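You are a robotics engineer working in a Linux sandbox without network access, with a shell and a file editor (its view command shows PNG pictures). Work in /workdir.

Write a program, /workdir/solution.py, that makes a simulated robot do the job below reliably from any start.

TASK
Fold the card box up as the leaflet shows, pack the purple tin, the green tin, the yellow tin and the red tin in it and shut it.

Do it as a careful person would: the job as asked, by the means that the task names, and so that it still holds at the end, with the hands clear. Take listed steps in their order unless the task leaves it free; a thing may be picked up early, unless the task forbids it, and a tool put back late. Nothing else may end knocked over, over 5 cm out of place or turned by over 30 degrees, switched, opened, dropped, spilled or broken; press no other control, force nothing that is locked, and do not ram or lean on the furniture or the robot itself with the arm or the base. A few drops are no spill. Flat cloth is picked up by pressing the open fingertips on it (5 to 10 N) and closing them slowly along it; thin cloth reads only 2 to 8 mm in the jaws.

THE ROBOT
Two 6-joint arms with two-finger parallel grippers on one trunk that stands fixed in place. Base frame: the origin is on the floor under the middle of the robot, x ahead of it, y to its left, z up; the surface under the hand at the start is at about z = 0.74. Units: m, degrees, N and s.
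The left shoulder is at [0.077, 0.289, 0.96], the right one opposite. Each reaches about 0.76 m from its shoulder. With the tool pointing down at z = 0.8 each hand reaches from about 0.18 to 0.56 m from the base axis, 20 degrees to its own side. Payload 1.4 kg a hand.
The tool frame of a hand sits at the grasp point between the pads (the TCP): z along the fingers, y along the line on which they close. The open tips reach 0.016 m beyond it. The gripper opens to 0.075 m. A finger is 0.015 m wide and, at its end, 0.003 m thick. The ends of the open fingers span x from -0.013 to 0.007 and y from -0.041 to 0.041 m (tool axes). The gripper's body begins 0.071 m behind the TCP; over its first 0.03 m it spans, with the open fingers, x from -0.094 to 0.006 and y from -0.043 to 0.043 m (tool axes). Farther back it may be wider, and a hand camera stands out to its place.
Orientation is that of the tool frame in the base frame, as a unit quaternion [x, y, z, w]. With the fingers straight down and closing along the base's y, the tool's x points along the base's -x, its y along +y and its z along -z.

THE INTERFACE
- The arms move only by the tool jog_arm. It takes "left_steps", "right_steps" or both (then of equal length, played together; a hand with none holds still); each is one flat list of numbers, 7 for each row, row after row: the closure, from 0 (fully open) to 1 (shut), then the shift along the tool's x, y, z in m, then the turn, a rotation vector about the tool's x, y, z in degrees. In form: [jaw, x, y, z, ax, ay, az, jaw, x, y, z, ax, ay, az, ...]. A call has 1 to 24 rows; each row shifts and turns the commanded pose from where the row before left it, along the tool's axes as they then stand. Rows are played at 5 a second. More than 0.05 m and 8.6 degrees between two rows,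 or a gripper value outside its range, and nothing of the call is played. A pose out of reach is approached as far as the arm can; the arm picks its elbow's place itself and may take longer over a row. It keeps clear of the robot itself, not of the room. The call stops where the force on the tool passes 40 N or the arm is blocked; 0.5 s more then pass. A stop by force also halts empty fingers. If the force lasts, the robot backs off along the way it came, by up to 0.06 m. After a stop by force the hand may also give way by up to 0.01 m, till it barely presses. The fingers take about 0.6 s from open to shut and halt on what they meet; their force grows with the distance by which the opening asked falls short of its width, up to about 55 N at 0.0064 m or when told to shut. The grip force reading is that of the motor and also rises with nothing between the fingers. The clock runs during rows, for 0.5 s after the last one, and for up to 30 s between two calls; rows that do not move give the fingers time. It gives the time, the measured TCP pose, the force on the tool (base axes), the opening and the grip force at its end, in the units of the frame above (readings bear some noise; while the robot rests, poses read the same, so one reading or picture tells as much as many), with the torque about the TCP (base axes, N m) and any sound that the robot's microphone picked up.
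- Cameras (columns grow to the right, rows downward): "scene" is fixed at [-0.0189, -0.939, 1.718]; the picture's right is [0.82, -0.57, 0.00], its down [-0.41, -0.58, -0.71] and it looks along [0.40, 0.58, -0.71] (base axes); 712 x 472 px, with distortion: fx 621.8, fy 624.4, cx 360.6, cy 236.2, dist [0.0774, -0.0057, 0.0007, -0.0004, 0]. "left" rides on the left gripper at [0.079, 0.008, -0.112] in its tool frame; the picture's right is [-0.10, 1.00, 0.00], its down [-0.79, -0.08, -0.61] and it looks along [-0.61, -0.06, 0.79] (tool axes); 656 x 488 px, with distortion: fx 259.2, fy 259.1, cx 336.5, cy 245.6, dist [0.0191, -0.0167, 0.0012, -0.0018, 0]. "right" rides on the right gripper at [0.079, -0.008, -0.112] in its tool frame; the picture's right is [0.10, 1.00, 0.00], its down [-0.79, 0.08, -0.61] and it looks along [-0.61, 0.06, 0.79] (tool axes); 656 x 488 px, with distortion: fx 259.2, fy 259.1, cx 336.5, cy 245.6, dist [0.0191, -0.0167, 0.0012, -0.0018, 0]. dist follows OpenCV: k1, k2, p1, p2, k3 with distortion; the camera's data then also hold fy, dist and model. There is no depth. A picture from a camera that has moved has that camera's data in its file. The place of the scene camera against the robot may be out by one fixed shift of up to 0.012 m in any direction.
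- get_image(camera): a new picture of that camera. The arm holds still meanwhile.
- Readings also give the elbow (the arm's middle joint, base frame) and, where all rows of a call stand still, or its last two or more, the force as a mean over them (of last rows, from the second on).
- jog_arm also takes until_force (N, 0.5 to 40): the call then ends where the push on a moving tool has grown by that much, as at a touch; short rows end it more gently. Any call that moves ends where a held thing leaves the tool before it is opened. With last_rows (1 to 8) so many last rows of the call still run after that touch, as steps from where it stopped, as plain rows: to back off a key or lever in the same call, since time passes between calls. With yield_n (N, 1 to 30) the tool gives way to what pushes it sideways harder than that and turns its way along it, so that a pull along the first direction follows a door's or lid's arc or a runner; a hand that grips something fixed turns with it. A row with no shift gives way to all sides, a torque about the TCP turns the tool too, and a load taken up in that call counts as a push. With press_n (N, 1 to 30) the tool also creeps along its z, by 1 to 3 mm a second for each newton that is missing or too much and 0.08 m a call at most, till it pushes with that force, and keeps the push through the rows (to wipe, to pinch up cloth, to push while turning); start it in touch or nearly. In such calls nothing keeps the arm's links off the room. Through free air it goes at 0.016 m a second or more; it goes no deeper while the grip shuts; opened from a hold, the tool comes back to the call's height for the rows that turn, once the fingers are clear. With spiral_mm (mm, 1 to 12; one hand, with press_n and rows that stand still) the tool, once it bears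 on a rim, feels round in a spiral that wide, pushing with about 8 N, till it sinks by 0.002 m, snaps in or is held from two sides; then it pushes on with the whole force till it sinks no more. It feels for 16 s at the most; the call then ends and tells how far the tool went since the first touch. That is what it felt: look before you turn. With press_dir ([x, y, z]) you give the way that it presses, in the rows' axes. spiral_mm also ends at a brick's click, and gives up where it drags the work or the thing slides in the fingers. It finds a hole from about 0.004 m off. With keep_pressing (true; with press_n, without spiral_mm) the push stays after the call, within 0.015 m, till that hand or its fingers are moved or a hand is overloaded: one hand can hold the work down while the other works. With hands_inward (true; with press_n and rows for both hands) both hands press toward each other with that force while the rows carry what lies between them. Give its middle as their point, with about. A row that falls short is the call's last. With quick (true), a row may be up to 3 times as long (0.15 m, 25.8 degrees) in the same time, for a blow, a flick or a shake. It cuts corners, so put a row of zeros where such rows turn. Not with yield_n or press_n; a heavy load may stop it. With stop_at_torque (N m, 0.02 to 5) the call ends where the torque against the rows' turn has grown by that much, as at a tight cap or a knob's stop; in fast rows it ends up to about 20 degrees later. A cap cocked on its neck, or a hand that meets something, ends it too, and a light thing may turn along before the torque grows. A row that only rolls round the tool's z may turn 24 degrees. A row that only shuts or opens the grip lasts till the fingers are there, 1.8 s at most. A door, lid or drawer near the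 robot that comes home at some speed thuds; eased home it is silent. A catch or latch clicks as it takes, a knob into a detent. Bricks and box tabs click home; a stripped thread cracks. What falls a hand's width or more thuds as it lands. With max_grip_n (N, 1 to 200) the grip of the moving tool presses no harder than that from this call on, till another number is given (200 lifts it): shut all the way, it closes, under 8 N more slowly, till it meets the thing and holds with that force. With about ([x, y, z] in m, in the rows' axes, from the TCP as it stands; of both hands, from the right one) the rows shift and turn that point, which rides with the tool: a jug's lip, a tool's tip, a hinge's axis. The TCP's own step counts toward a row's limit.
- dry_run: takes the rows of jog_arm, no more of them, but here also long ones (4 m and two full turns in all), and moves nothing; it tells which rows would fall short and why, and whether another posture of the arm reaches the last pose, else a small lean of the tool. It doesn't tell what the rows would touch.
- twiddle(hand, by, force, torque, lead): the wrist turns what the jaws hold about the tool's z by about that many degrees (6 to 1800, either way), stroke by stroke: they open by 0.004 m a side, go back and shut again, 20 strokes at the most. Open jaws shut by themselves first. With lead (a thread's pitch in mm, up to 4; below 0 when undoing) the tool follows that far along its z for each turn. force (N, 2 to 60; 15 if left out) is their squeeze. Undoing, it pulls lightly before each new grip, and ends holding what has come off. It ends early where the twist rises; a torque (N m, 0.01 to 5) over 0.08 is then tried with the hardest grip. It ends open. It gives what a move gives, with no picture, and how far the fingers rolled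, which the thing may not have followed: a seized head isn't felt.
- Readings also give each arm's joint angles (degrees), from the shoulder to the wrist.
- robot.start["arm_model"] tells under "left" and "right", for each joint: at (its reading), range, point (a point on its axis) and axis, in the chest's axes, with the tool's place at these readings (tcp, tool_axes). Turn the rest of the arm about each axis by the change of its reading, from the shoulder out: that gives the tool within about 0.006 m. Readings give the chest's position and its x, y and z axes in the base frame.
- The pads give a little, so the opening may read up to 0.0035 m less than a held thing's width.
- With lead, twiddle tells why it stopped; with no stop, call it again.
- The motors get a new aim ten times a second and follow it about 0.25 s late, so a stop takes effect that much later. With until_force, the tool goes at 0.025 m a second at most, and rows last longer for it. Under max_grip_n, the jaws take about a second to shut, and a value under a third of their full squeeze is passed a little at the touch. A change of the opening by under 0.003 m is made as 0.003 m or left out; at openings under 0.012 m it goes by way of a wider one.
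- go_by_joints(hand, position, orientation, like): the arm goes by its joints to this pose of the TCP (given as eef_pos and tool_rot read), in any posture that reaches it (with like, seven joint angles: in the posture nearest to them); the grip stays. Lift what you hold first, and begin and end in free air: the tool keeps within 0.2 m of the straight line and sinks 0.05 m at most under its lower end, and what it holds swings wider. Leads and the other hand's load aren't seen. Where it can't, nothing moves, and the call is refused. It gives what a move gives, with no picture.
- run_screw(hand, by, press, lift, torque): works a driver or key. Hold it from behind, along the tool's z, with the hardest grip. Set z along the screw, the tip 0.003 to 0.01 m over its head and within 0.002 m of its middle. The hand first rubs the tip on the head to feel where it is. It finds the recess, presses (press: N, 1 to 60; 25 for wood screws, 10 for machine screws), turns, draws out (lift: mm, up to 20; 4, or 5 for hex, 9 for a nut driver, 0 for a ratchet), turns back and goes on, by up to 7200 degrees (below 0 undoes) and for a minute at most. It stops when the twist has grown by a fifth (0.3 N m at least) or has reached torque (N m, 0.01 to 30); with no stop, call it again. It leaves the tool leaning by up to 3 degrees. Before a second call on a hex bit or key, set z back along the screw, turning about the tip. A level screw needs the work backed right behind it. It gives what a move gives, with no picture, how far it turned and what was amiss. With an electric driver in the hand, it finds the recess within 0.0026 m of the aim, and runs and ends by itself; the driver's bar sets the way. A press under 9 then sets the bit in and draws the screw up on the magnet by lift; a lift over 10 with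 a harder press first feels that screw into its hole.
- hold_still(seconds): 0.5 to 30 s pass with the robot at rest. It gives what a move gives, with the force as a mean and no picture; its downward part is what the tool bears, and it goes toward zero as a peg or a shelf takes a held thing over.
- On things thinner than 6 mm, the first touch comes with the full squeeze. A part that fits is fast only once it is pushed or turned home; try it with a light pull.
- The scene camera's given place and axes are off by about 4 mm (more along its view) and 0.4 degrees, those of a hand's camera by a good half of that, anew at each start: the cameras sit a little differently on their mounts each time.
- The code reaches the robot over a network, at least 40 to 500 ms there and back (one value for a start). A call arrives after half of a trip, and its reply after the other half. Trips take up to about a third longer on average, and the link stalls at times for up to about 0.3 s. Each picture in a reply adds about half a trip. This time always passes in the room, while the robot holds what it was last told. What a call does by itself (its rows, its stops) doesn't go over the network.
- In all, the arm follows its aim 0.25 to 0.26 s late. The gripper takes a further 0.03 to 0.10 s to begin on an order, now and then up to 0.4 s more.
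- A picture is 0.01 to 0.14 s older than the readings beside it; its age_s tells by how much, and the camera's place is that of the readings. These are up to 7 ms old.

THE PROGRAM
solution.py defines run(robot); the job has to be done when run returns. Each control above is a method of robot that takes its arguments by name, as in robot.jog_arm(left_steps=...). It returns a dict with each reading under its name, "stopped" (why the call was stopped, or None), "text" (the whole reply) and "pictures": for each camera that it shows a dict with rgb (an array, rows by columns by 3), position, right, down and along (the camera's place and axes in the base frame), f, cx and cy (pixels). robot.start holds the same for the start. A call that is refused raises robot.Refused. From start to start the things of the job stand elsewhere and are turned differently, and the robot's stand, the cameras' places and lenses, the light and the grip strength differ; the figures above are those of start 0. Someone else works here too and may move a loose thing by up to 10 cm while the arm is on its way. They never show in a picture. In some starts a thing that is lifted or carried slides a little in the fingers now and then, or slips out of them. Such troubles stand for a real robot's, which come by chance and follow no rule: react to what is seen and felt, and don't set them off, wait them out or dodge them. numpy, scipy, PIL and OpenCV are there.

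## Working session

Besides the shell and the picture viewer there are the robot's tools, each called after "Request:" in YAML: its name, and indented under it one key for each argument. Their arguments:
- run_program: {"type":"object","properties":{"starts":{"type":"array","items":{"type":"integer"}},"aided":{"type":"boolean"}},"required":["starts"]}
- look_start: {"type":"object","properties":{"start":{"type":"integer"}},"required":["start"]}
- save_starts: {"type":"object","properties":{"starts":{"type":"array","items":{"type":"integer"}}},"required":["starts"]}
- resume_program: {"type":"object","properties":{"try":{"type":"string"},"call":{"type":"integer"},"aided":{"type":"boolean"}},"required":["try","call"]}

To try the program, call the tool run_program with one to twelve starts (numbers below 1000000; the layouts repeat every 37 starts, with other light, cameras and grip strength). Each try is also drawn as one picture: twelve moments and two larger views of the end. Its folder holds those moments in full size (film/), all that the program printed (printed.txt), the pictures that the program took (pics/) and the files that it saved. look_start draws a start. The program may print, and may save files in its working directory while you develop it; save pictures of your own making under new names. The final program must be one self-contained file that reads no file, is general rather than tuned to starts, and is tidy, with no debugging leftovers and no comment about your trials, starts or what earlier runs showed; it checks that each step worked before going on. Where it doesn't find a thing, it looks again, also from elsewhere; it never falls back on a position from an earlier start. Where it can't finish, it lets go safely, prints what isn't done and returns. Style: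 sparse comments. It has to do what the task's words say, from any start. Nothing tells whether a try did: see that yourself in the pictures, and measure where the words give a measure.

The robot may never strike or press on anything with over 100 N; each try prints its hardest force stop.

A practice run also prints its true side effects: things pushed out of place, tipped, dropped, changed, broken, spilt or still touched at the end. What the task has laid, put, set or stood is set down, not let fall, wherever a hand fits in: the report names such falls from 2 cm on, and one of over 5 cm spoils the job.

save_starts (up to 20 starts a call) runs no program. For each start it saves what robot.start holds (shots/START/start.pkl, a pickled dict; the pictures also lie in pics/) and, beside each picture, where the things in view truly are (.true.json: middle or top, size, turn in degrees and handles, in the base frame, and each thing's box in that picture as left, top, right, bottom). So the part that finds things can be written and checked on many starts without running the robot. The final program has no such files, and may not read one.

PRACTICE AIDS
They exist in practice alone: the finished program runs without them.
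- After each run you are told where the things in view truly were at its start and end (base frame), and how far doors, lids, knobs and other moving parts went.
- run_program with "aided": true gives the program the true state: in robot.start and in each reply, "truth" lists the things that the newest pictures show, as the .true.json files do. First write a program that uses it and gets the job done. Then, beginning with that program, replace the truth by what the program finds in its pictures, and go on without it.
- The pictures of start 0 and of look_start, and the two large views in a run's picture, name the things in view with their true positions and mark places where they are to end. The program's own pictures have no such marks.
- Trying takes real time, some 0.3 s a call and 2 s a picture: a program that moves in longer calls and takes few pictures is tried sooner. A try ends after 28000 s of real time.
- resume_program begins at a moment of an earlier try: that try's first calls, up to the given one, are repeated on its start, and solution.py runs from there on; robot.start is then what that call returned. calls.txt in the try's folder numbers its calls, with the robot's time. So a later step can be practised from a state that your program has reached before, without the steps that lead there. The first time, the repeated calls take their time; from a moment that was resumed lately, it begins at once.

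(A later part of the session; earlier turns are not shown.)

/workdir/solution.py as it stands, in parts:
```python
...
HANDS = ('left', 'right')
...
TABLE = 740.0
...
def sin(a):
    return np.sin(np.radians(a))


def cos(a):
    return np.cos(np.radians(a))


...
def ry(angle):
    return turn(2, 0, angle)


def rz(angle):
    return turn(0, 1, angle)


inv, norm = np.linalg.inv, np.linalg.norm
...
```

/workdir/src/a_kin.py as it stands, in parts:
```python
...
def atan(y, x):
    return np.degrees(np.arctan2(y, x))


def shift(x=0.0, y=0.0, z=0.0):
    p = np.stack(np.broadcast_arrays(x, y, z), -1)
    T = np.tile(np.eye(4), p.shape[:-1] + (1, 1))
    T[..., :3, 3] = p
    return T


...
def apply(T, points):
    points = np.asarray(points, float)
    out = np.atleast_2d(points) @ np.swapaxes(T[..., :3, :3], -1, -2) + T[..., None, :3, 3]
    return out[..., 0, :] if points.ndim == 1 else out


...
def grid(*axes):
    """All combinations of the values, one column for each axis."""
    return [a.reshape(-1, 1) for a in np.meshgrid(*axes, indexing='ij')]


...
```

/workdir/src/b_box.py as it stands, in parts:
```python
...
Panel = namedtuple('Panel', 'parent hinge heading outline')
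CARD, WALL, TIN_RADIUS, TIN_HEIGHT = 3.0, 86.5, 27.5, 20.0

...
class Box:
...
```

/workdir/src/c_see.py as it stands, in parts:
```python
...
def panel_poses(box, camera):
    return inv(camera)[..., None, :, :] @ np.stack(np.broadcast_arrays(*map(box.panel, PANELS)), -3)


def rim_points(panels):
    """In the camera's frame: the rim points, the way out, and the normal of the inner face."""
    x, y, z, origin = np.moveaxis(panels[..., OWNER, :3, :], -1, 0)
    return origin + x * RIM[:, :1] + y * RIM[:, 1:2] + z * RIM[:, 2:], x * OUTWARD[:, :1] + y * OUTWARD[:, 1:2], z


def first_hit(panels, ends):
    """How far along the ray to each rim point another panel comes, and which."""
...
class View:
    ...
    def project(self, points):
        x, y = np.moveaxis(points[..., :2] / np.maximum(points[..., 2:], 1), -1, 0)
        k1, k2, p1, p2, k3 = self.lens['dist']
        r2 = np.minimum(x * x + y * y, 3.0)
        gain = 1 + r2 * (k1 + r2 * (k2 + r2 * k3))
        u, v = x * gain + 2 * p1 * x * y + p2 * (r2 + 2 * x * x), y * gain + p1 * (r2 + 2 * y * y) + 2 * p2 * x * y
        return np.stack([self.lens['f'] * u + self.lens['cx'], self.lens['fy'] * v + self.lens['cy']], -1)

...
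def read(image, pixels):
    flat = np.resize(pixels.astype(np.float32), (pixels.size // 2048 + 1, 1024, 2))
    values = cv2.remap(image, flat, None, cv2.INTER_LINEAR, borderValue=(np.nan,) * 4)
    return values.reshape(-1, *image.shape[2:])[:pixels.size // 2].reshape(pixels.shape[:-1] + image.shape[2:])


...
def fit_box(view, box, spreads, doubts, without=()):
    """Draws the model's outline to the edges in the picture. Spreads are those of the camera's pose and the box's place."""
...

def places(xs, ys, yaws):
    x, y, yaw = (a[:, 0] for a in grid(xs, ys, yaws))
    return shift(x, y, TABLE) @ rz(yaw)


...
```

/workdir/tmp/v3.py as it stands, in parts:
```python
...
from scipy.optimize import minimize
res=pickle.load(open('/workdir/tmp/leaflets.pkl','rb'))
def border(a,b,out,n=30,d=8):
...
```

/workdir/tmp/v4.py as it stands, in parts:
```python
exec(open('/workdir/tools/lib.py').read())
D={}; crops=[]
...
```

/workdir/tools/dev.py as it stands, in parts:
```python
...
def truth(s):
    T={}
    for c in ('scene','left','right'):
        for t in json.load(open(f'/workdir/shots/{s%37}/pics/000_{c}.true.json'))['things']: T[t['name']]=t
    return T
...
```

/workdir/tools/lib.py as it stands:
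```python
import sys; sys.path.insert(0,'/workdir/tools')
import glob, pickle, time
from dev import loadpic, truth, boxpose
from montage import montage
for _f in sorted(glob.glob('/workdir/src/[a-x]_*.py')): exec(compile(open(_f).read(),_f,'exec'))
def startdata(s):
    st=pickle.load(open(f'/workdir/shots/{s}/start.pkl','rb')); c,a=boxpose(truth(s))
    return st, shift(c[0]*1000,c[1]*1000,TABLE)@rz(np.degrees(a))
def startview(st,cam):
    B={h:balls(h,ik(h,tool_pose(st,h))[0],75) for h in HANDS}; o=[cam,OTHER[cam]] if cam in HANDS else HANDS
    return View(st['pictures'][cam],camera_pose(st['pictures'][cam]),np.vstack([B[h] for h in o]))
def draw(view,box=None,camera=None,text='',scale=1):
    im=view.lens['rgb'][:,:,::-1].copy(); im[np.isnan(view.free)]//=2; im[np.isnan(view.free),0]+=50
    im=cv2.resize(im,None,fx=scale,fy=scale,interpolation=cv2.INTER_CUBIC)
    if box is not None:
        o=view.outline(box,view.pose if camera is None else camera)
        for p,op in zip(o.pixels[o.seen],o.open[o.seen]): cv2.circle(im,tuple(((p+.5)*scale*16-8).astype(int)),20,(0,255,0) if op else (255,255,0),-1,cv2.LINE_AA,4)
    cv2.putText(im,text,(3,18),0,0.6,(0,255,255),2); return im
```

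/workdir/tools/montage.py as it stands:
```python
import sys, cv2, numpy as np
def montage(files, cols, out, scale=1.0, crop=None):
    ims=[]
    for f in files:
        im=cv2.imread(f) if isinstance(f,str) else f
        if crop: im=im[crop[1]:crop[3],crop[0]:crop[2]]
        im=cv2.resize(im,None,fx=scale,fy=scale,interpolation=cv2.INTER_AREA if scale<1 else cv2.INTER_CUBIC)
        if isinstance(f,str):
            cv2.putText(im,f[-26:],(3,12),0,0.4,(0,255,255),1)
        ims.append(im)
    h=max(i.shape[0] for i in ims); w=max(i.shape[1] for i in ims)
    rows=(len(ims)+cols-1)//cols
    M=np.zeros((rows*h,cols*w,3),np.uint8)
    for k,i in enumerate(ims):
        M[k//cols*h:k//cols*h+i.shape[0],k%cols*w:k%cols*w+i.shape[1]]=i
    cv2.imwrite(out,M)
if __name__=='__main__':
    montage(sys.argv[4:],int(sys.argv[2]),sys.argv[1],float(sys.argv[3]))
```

View /workdir/tmp/m.png

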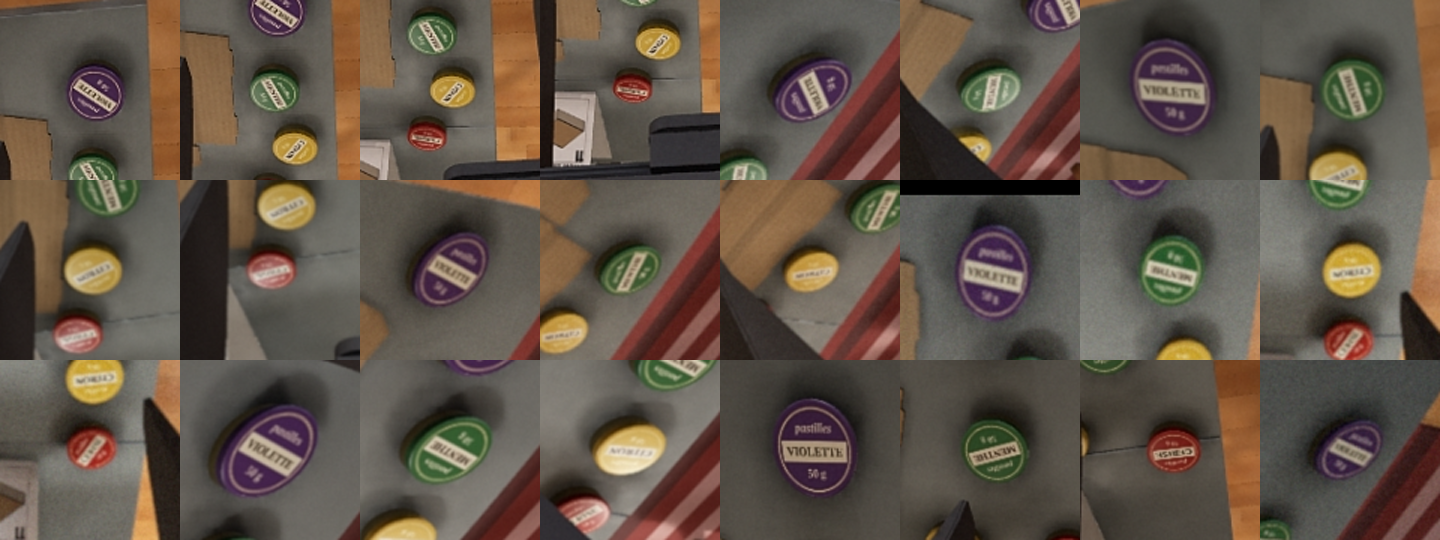

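```bash
cd /workdir && python3 - <<'E'
s=open('src/c_see.py').read()
s=s[:s.index('def places(')]+'''# A shape to look for: points on its outline, the way out at them, and a judge of the change in colour across it.
Shape = namedtuple('Shape', 'points outward judge')
HUES = {'purple': 49, 'green': 231, 'yellow': 284, 'red': 353}


def straight(a, b, outward, count):
    return np.linspace(a, b, count), np.tile(outward, (count, 1))


def box_shape(box, view):
    points, outward, _ = rim_points(panel_poses(box, box.pose))
    outline = view.outline(box, view.pose)
    on_rim = outline.open & (first_hit(panel_poses(box, view.pose), apply(inv(view.pose) @ box.pose, points - outward))[0] > 1)
    return Shape(points[on_rim][::2], outward[on_rim][::2], lambda d: (d[..., 0] - d[..., 2]) / 0.45)


def leaflet_shape():
    edges = [straight([0, -205, 0], [0, 205, 0], [0, 0, -1], 40)] + [straight([0, 210 * s, 10], [0, 210 * s, 120], [0, s, 0], 12) for s in (-1, 1)]
    return Shape(*(apply(ry(LEAFLET_LEAN), np.vstack(part)) for part in zip(*edges)), lambda d: d.mean(-1) / 0.5)


def edge_shape(a, b, outward):
    return Shape(*straight(a, b, outward, 40), lambda d: (d[..., 2] - d[..., 0]) / 0.6)


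def tin_shape(colour):
    def judge(d):
        red, blue, hue = d[..., 0] - d[..., 1], d[..., 2] - d[..., 1], HUES[colour]
        return (red * cos(hue) + blue * sin(hue) - 1.5 * abs(blue * cos(hue) - red * sin(hue))) / 0.2

    around = np.arange(0, 360, 15)
    outward = np.c_[cos(around), sin(around), 0 * around]
    return Shape(TIN_RADIUS * outward + [0, 0, TIN_HEIGHT - 3], outward, judge)


def locate(views, shape, guess, spans, steps=(10, 3)):
    """Searches so far along x and y and in turn from a guess, in ever finer steps. Gives the best pose and its score."""
    for step in steps:
        sizes = np.array([step, step, step / 3])
        x, y, turned = (a[:, 0] for a in grid(*(np.arange(-n, n + 1) * size for n, size in zip(np.ceil(spans / sizes), sizes))))
        poses, scores = shift(x, y) @ guess @ rz(turned), 0
        for view in views:
            parts = np.array_split(inv(view.pose) @ poses, 1 + len(poses) * len(shape.points) // 100000)
            pairs = ([read(view.logs, view.project(apply(part, shape.points + d * shape.outward))) for d in (-step, step)] for part in parts)
            scores = scores + np.concatenate([np.nansum(np.clip(shape.judge(a - b), -0.3, 1) - 0.3, 1) for a, b in pairs])
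        guess, spans = poses[np.argmax(scores)], np.minimum(spans, 1.5 * sizes)
    return guess, scores.max() / len(shape.points)
'''
open('src/c_see.py','w').write(s)
s=open('src/b_box.py').read()
s=s.replace("CARD, WALL, TIN_RADIUS, TIN_HEIGHT = 3.0, 86.5, 27.5, 20.0","CARD, WALL, TIN_RADIUS, TIN_HEIGHT, LEAFLET_LEAN = 3.0, 86.5, 27.5, 20.0, 19.0")
open('src/b_box.py','w').write(s)
E
cat > tmp/v5.py <<'E'
exec(open('/workdir/tools/lib.py').read())
res={}
for s in range(37):
    st,B=startdata(s); T=truth(s); o='%2d'%s; V=[]; t=time.time()
    for cam in HANDS:
        v=startview(st,cam); g=shift(390,-100,TABLE); P,sc=locate([v],box_shape(Box(g),v),g,(200,260,45),(15,5)); D=inv(B)@P
        f=fit_box(v,Box(P),[8]*3+[2]*3+[0]*3,{}); n=np.sum(list(f.support.values()),0) if f else [0,0]
        o+=' | %4.0f %4.0f %3.0f %.2f %3d/%3d'%(D[0,3],D[1,3],atan(D[1,0],D[0,0]),sc,*n)
        f=fit_box(v,Box(B),[12]*3+[3]*3+[0]*3,{}); v.pose=f.camera; V.append(v)
    t=time.time()-t
    L,sc=locate(V,leaflet_shape(),shift(B[0,3]+200,B[1,3],TABLE),(120,160,12)); o+=' | L %4.0f %4.0f %3.0f %.2f'%(L[0,3],L[1,3],atan(L[1,0],L[0,0]),sc)
    E=[]
    for a,b,out,g,sp in (([0,-300,0],[0,300,0],[-1,0,0],shift(L[0,3]-370,L[1,3],TABLE),(120,0,0)),([-300,0,0],[0,0,0],[0,1,0],shift(L[0,3],L[1,3]+370,TABLE),(0,200,0)),([-300,0,0],[0,0,0],[0,-1,0],shift(L[0,3],L[1,3]-370,TABLE),(0,200,0))):
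        P,sc=locate(V,edge_shape(a,b,out),g,sp); E.append(P[0 if out[0] else 1,3])
    o+=' T %4.0f %4.0f %4.0f'%tuple(E); res[s]=(L,E)
    for n in HUES:
        P,sc=locate(V,tin_shape(n),shift(L[0,3]-150,L[1,3],TABLE),(260,400,0),(7,3))
        o+=' %s%2.0f(%.1f)'%(n[0],norm(P[:2,3]-np.array(T[n+' tin']['centre'][:2])*1000) if n+' tin' in T else -1,sc)
    print(o)
print(t); pickle.dump(res,open('/workdir/tmp/leaflets.pkl','wb'))
E
time python3 tmp/v5.py
```

```text
 0 |  -11   20  -2 0.13  67/117 |  -14    4  -2 0.21 155/167 | L  689 -244  -3 0.38 T  315  122 -621 p 2(1.0) g 4(0.2) y 4(0.7) r 4(0.6)
 1 |   29   23   3 0.23 112/120 |    4   24   1 0.28 157/168 | L  532  -34  -3 0.50 T  169  319 -424 p 3(1.0) g 1(0.8) y 2(0.8) r 5(0.6)
 2 |  -11   -6   3 0.24  83/ 92 |  -11   -6  -1 0.35 169/177 | L  541  -29   1 0.55 T  171  324 -422 p 1(0.7) g 6(0.5) y 4(0.5) r 5(0.7)
 3 |   20  -11   4 0.22 110/114 |    8   25   2 0.41 169/174 | L  539 -181  -2 0.64 T   34  222 -524 p 3(0.6) g 3(0.9) y 3(1.1) r 3(0.9)
 4 |    8  -10   3 0.21 121/137 |    5   35  -4 0.22 129/163 | L  583   23   2 0.48 T  219  320 -423 p 2(0.8) g 2(0.4) y 2(0.7) r 1(0.6)
 5 |    3   10   2 0.18  71/ 80 |   -6    4   3 0.32 113/117 | L  531 -174   5 0.59 T   26  220 -524 p 2(0.6) g 2(0.9) y 4(0.8) r12(0.2)
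 6 |   18   -4   4 0.11  98/106 |   -4   15  -1 0.36 149/156 | L  585 -282   1 0.45 T  219  121 -622 p 2(0.8) g 2(0.6) y 2(0.5) r 2(0.4)
 7 |   -2   -1   1 0.34 121/129 |   -7   -6   3 0.30 139/145 | L  630  -18   6 0.36 T  263  322 -424 p 3(0.9) g 5(0.4) y 5(0.6) r 5(0.5)
 8 |    8    1   2 0.24  86/ 93 |    4   11   0 0.28 137/145 | L  529  -94  -6 0.51 T  169  272 -474 p 4(0.8) g 4(0.7) y 4(0.8) r 4(0.7)
 9 |    9   -8   2 0.13  89/ 92 |  -11    2  -3 0.43 157/169 | L  579 -151   2 0.48 T  220  222 -524 p 2(0.9) g 4(0.7) y 4(0.8) r 0(0.5)
10 |   -2   -6  -2 0.22 111/137 |   -2   10   0 0.24 127/142 | L  698 -185  -1 0.31 T  314  221 -525 p 4(1.0) g 6(0.5) y 9(0.7) r 7(0.6)
11 |  -12   -2  -1 0.34 106/107 |   -2   22  -1 0.35 152/160 | L  573 -107  -2 0.52 T  220  272 -477 p 2(1.1) g 1(0.8) y 3(0.7) r 4(0.6)
12 |  -17   10  -5 0.20  72/ 84 |   -7   47  -5 0.18  74/103 | L  488  -63  -3 0.50 T  -17  270 -476 p 3(1.0) g 2(1.0) y 4(0.9) r 4(0.8)
13 |   17    7   0 0.16  70/ 74 |   18   -3   2 0.21 168/172 | L  594 -238  -1 0.62 T  221  173 -575 p 1(1.0) g 2(0.4) y 4(0.5) r39(0.1)
14 |  -11   12  -1 0.21 101/108 |    4   18  -3 0.31 142/148 | L  643  -93  -2 0.47 T  266  274 -473 p 3(0.9) g 7(0.4) y520(0.0) r 6(0.5)
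15 |   20    9   5 0.23 101/105 |    0   -1  -0 0.31  91/ 94 | L  640  -70  -1 0.32 T  269  270 -476 p 0(0.9) g 4(0.4) y 4(1.2) r 2(0.6)
16 |   -0    7  -1 0.25 112/118 |    8   -7  -3 0.34 147/163 | L  583  -25  -1 0.50 T  219  321 -425 p 1(0.9) g 3(0.6) y 2(0.6) r 3(0.5)
17 |   -0  -13   2 0.14  65/ 79 |    5   16   6 0.11 115/163 | L  585  -56  -1 0.40 T  218  324 -423 p 2(0.6) g 7(0.3) y 0(1.1) r 4(0.8)
18 |   19    7   3 0.30  90/ 92 |    7   28  -5 0.30  98/121 | L  539 -156   0 0.59 T  169  220 -526 p 2(0.8) g 4(0.5) y363(-0.0) r 3(0.6)
19 |    6    3   3 0.13  78/ 83 |   -8    0  -2 0.15 156/171 | L  628 -136  -1 0.66 T  264  244 -523 p 2(1.1) g 7(0.3) y 6(0.3) r759(0.0)
20 |  -11    3  -1 0.31 114/119 |   -0    7  -6 0.37 164/175 | L  533 -150  -2 0.72 T  170  220 -523 p 3(0.8) g 4(0.5) y 1(1.2) r 4(0.5)
21 |    3   -3   1 0.21  99/126 |    2  -14   5 0.32 120/124 | L  575 -132  -1 0.47 T  221  271 -475 p 3(1.0) g 3(0.4) y 4(0.9) r 1(0.6)
22 |   78  -10   8 0.08  72/ 77 |    5   28  -0 0.26 153/164 | L  627 -251  -2 0.61 T  267  120 -625 p 2(1.2) g 4(0.1) y 4(1.0) r 8(0.1)
23 |    5  -25  -1 0.08  84/ 90 |    1   10  -1 0.39 148/150 | L  642 -160   3 0.39 T  269  220 -523 p 2(1.2) g 4(0.4) y412(0.1) r 4(0.6)
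24 |  -14   -6  -2 0.13  58/ 63 |   -5  -13  -0 0.21 119/130 | L  639 -231  -3 0.59 T  269  152 -621 p 1(0.9) g 1(0.3) y 6(0.4) r 6(0.2)
25 |   -7   16   1 0.13 123/131 |  -11    5  -2 0.35 165/173 | L  580 -100   3 0.47 T  220  220 -523 p 3(0.9) g 2(0.8) y 3(0.7) r 3(0.6)
26 |  -73   54  -9 0.10  45/ 55 |   -1   20  -0 0.33 146/157 | L  647 -117   8 0.02 T  267  299 -474 p 2(0.1) g37(0.1) y 4(0.3) r127(0.1)
27 |   11   -8   1 0.16  63/ 66 |    8   11   1 0.42 155/157 | L  587 -181   1 0.62 T  218  123 -624 p 2(1.0) g 5(0.4) y 6(0.6) r 6(0.3)
28 |  -26   -8  -1 0.21  78/ 80 |   -2   13   2 0.24 120/125 | L  573  -73  -1 0.49 T  219  270 -473 p 2(0.9) g 1(0.7) y 3(0.7) r 7(0.7)
29 |    9    8   0 0.21  91/ 93 |    3   18   0 0.35 137/147 | L  586 -178  -3 0.56 T  216  172 -575 p 1(0.9) g 2(0.8) y 6(0.7) r 4(0.5)
30 |   -3   19  -3 0.04  54/107 |   -6    4   4 0.29 148/153 | L  582 -223   1 0.48 T  219  120 -626 p 3(0.9) g 4(0.6) y 5(0.6) r 3(0.7)
31 |   21    2   4 0.17 132/142 |  -23   -7   1 0.35 152/163 | L  594 -138   2 0.46 T  217  222 -522 p 4(0.8) g 2(0.6) y 1(1.3) r 3(0.7)
32 |   13   -3   2 0.22  89/ 91 |   -2    7  -3 0.44 164/169 | L  579 -148   3 0.45 T  219  222 -524 p 2(1.0) g 4(0.8) y 1(1.2) r 2(0.9)
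33 |   22    3   5 0.18 107/121 |    5   21  -0 0.16  98/134 | L  692   49   1 0.23 T  312  275 -474 p 2(0.9) g 4(0.3) y15(0.2) r 5(0.4)
34 |   -5   11  -1 0.22 139/149 |   16   25  -3 0.38 164/172 | L  539 -151   1 0.61 T  169  220 -525 p 1(0.9) g 4(0.9) y 2(1.1) r 4(0.5)
35 |   20   -4   3 0.20 128/134 |   -5   36   5 0.26 136/169 | L  642 -196   1 0.35 T  269  221 -523 p 5(0.8) g 4(0.5) y 3(0.5) r 4(0.5)
36 |    5    7  -1 0.17  52/ 53 |    0  -13   4 0.24 106/119 | L  528  -20   3 0.65 T  172  323 -423 p 2(0.7) g 2(0.6) y 3(0.6) r 6(0.3)
0.9676439762115479
real	0m53.311s
user	0m53.282s
sys	0m0.152s
```

```bash
cd /workdir
python3 tools/montage.py tmp/m.png 3 0.7 shots/26/pics/000_left.png shots/26/pics/000_right.png shots/26/pics/000_scene.png
```

```text
(no output)
```

View /workdir/tmp/m.png

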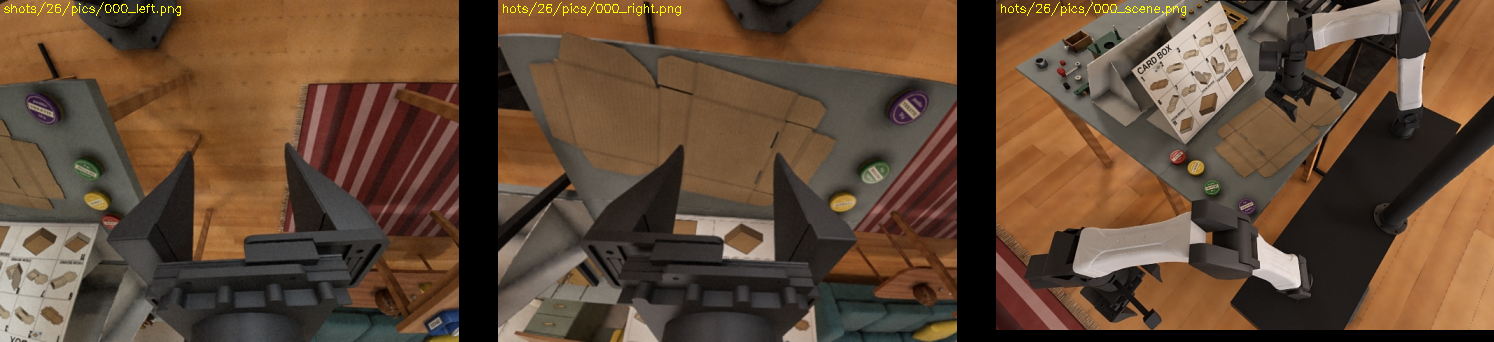

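```bash
cd /workdir && sed -n '/^def run/,$p' runs/052_start1/solution.py; head -c 2500 runs/052_start1/printed.txt; echo; sed -n '/^def run/,$p' runs/066_start1/solution.py; grep -v "^  [0-9]" runs/053_start1/printed.txt | head -30 | cut -c1-220
```

```text
def run(robot):
    g=restore(robot,'044_start1/pressed.pkl')
    g.heard=''
    h='left'; a=g.arms[h]; r=g.arms['right']; G=g.box.crease('front')@shift(z=-1.5)
    def log(t,cam='right'):
        g.picture(cam); print(t,'w%.1f f%.0f'%(a.width,a.squeeze),apply(inv(G)@a.pose,TIP).round(1),a.force.round(),r.force.round(),' '.join('%s=%.1f'%(k,g.ta[k]) for k in('front','top','inner') if k in g.fresh),g.heard)
    T=a.goal
    g.play(h,[Step(T,0)]*5,max_grip_n=14); log('14')
    for dz,f in ((3,8),(6,14),(9,18),(12,22)):
        g.play(h,[Step(shift(z=-dz)@T,0,np.array([0,0,-f]))]*3); log('dz%d'%dz)
        if 'click' in g.heard: break
    T=a.pose
    for f in (4,7):
        g.play(h,[Step(T,0)]*6,max_grip_n=f); log('f%d'%f)
    g.let_go('right')
    g.play(h,[Step(T,30)]*5,max_grip_n=200); g.let_go('left',60); g.busy=set()
    print(cheat(g)); checkpoint(g,'front')
14 w8.1 f39 [-1.7 13.2 25.9] [-0.  0.  0.] [ -3.  -1. -38.] front=90.5 top=60.1 inner=119.3 
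dz3 w8.1 f39 [-2.3 11.  26.7] [  2.  -0. -16.] [ -3.  -1. -37.] front=90.5 top=60.9 inner=118.6 
dz6 w9.2 f15 [-2.5 10.7 22.3] [  2.  -0. -21.] [ -3.   0. -33.] front=90.2 top=94.2 inner=86.3 heard: click, click
f4 w9.2 f6 [-1.3 14.1 19.7] [-3.  3.  2.] [ -2.  -1. -33.] front=90.1 top=94.3 inner=86.2 heard: click, click
f7 w9.2 f7 [-1.2 14.3 19.6] [-3.  2.  2.] [ -2.  -0. -33.] front=90.1 top=94.3 inner=86.2 heard: click, click
box d(-1 2 0.2) t0 ns=90 nfe=90 front=90 top=93 inner=86 fs=90 ffe=90 fbe=-1
checkpoint front call 245

def run(robot):
    g=restore(robot,'060_start1/far.pkl'); g.explain=-9; g.hide=ROLL+('near side','far side','near back ear','far back ear')
    g.fold_flap('tuck',112); print(cheat(g)); checkpoint(g,'tuck')
    g.fold_back(); print(cheat(g)); checkpoint(g,'back')
    for name,x,y in (('purple tin',-37,-38),('green tin',37,-38),('yellow tin',-37,26),('red tin',37,26)):
        g.pack(name,x,y)
    print(cheat(g)); checkpoint(g,'packed')
    g.carry('left',shift(0,70,0)@g.box.pose); print(cheat(g)); checkpoint(g,'moved')
    g.box.angles['back']=max(g.box.angles['back'],18); g.box.angles['lid']=0
    g.shut()
  pair fold the near back ear right work 1.00 hold 1.13 gap 0.81 cost 0.68
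  tilt [42] swing [12] cant [-10]
  land left -2.5 F -0.9 -> -5.0 rise 1.5 [-0.9  0.7]
  hold left [ 0. 20.  5.] tilt 12 [ -2.   1. -20.]
   8 [ 1. -1. -0.] [ 0.4  0.4 -0.6] box d(-0 -0 -0.0) t0 ns=90 nfe=90 front=90 top=93 nbe=67 inner=87 fs=90 ffe=90
   10 [ 1.  0. -1.] [ 0.3  0.4 -0.5] box d(-0 -0 -0.0) t0 ns=90 nfe=90 front=90 top=93 nbe=85 inner=87 fs=90 ffe=90
   12 [ 1.  0. -2.] [ 0.1  0.3 -0.3] box d(-0 -0 -0.0) t0 ns=90 nfe=90 front=90 top=93 nbe=104 inner=87 fs=90 ffe=90
   14 [ 2.  1. -0.] [-0.2  0.1 -0.2] box d(-0 -0 -0.0) t0 ns=90 nfe=90 front=90 top=93 nbe=123 inner=87 fs=90 ffe=90
   16 [ 5. -5. -3.] [-0.9  0.9  0.2] box d(-0 -0 -0.0) t0 ns=92 nfe=90 front=90 top=93 nbe=149 inner=87 fs=90 ffe=90 fbe=-1
   18 [ 4. -5. -2.] [-1.5  1.7  0.5] box d(-0 -0 0.1) t0 ns=92 nfe=90 front=90 top=93 nbe=163 inner=87 fs=90 ffe=90 fbe=-1
  over [ 3. -5. -2.] w 18 box d(-0 -0 0.1) t0 ns=92 nfe=90 front=90 top=93 nbe=163 inner=87 fs=90 ffe=90 fbe=-1
  done box d(-0 -0 0.1) t0 ns=92 nfe=90 front=90 top=93 nbe=94 inner=87 fs=90 ffe=90
  pair fold the far back ear right work 1.50 hold 0.92 gap 1.00 cost 0.15
  tilt [42] swing [0] cant [0]
  land left -2.5 F -0.8 -> -4.3 rise 1.2 [ 1.1 -1.8]
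  hold left [-29.  48.   5.] tilt 12 [ -2.   1. -21.]
   8 [-2. -3.  1.] [ 0.2 -0.1  1.1] box d(1 0 -0.0) t0 ns=92 nfe=90 front=90 top=93 nbe=94 inner=87 fs=90 ffe~90 fbe=68
   10 [-1.  1. -0.] [ 0.4 -0.3  1.1] box d(1 0 -0.0) t0 ns=92 nfe=90 front=90 top=93 nbe=94 inner=87 fs=90 ffe~90 fbe=90
   12 [-1. -0.  1.] [ 0.5 -0.2  0.9] box d(1 0 -0.0) t0 ns=92 nfe=90 front=90 top=93 nbe=94 inner=87 fs=90 ffe~90 fbe=109
   14 [1. 1. 1.] [ 0.4 -0.4  0.8] box d(0 -0 -0.0) t0 ns=92 nfe=90 front=90 top=93 nbe=94 inner=87 fs=90 ffe=90 fbe=127
   16 [ 3. -0. -0.] [-0.  -0.4  0.8] box d(0 -0 -0.0) t0 ns=92 nfe=90 front=90 top=93 nbe=94 inner=87 fs=90 ffe=90 fbe=146
   18 [ 1. -5.  0.] [-0.2  0.3  0.7] box d(0 -0 0.0) t0 ns=92 nfe=90 front=90 top=93 nbe=94 inner=87 fs=90 ffe~90 fbe=162
  over [1. 5. 1.] w 20 box d(0 -0 0.0) t0 ns=92 nfe=90 front=90 top=93 nbe=94 inner=87 fs=90 ffe~90 fbe=162
  done box d(0 -0 0.0) t0 ns=92 nfe=90 front=90 top=93 nbe=94 inner=87 fs=90 ffe=90 fbe=93
checkpoint tray call 311
```

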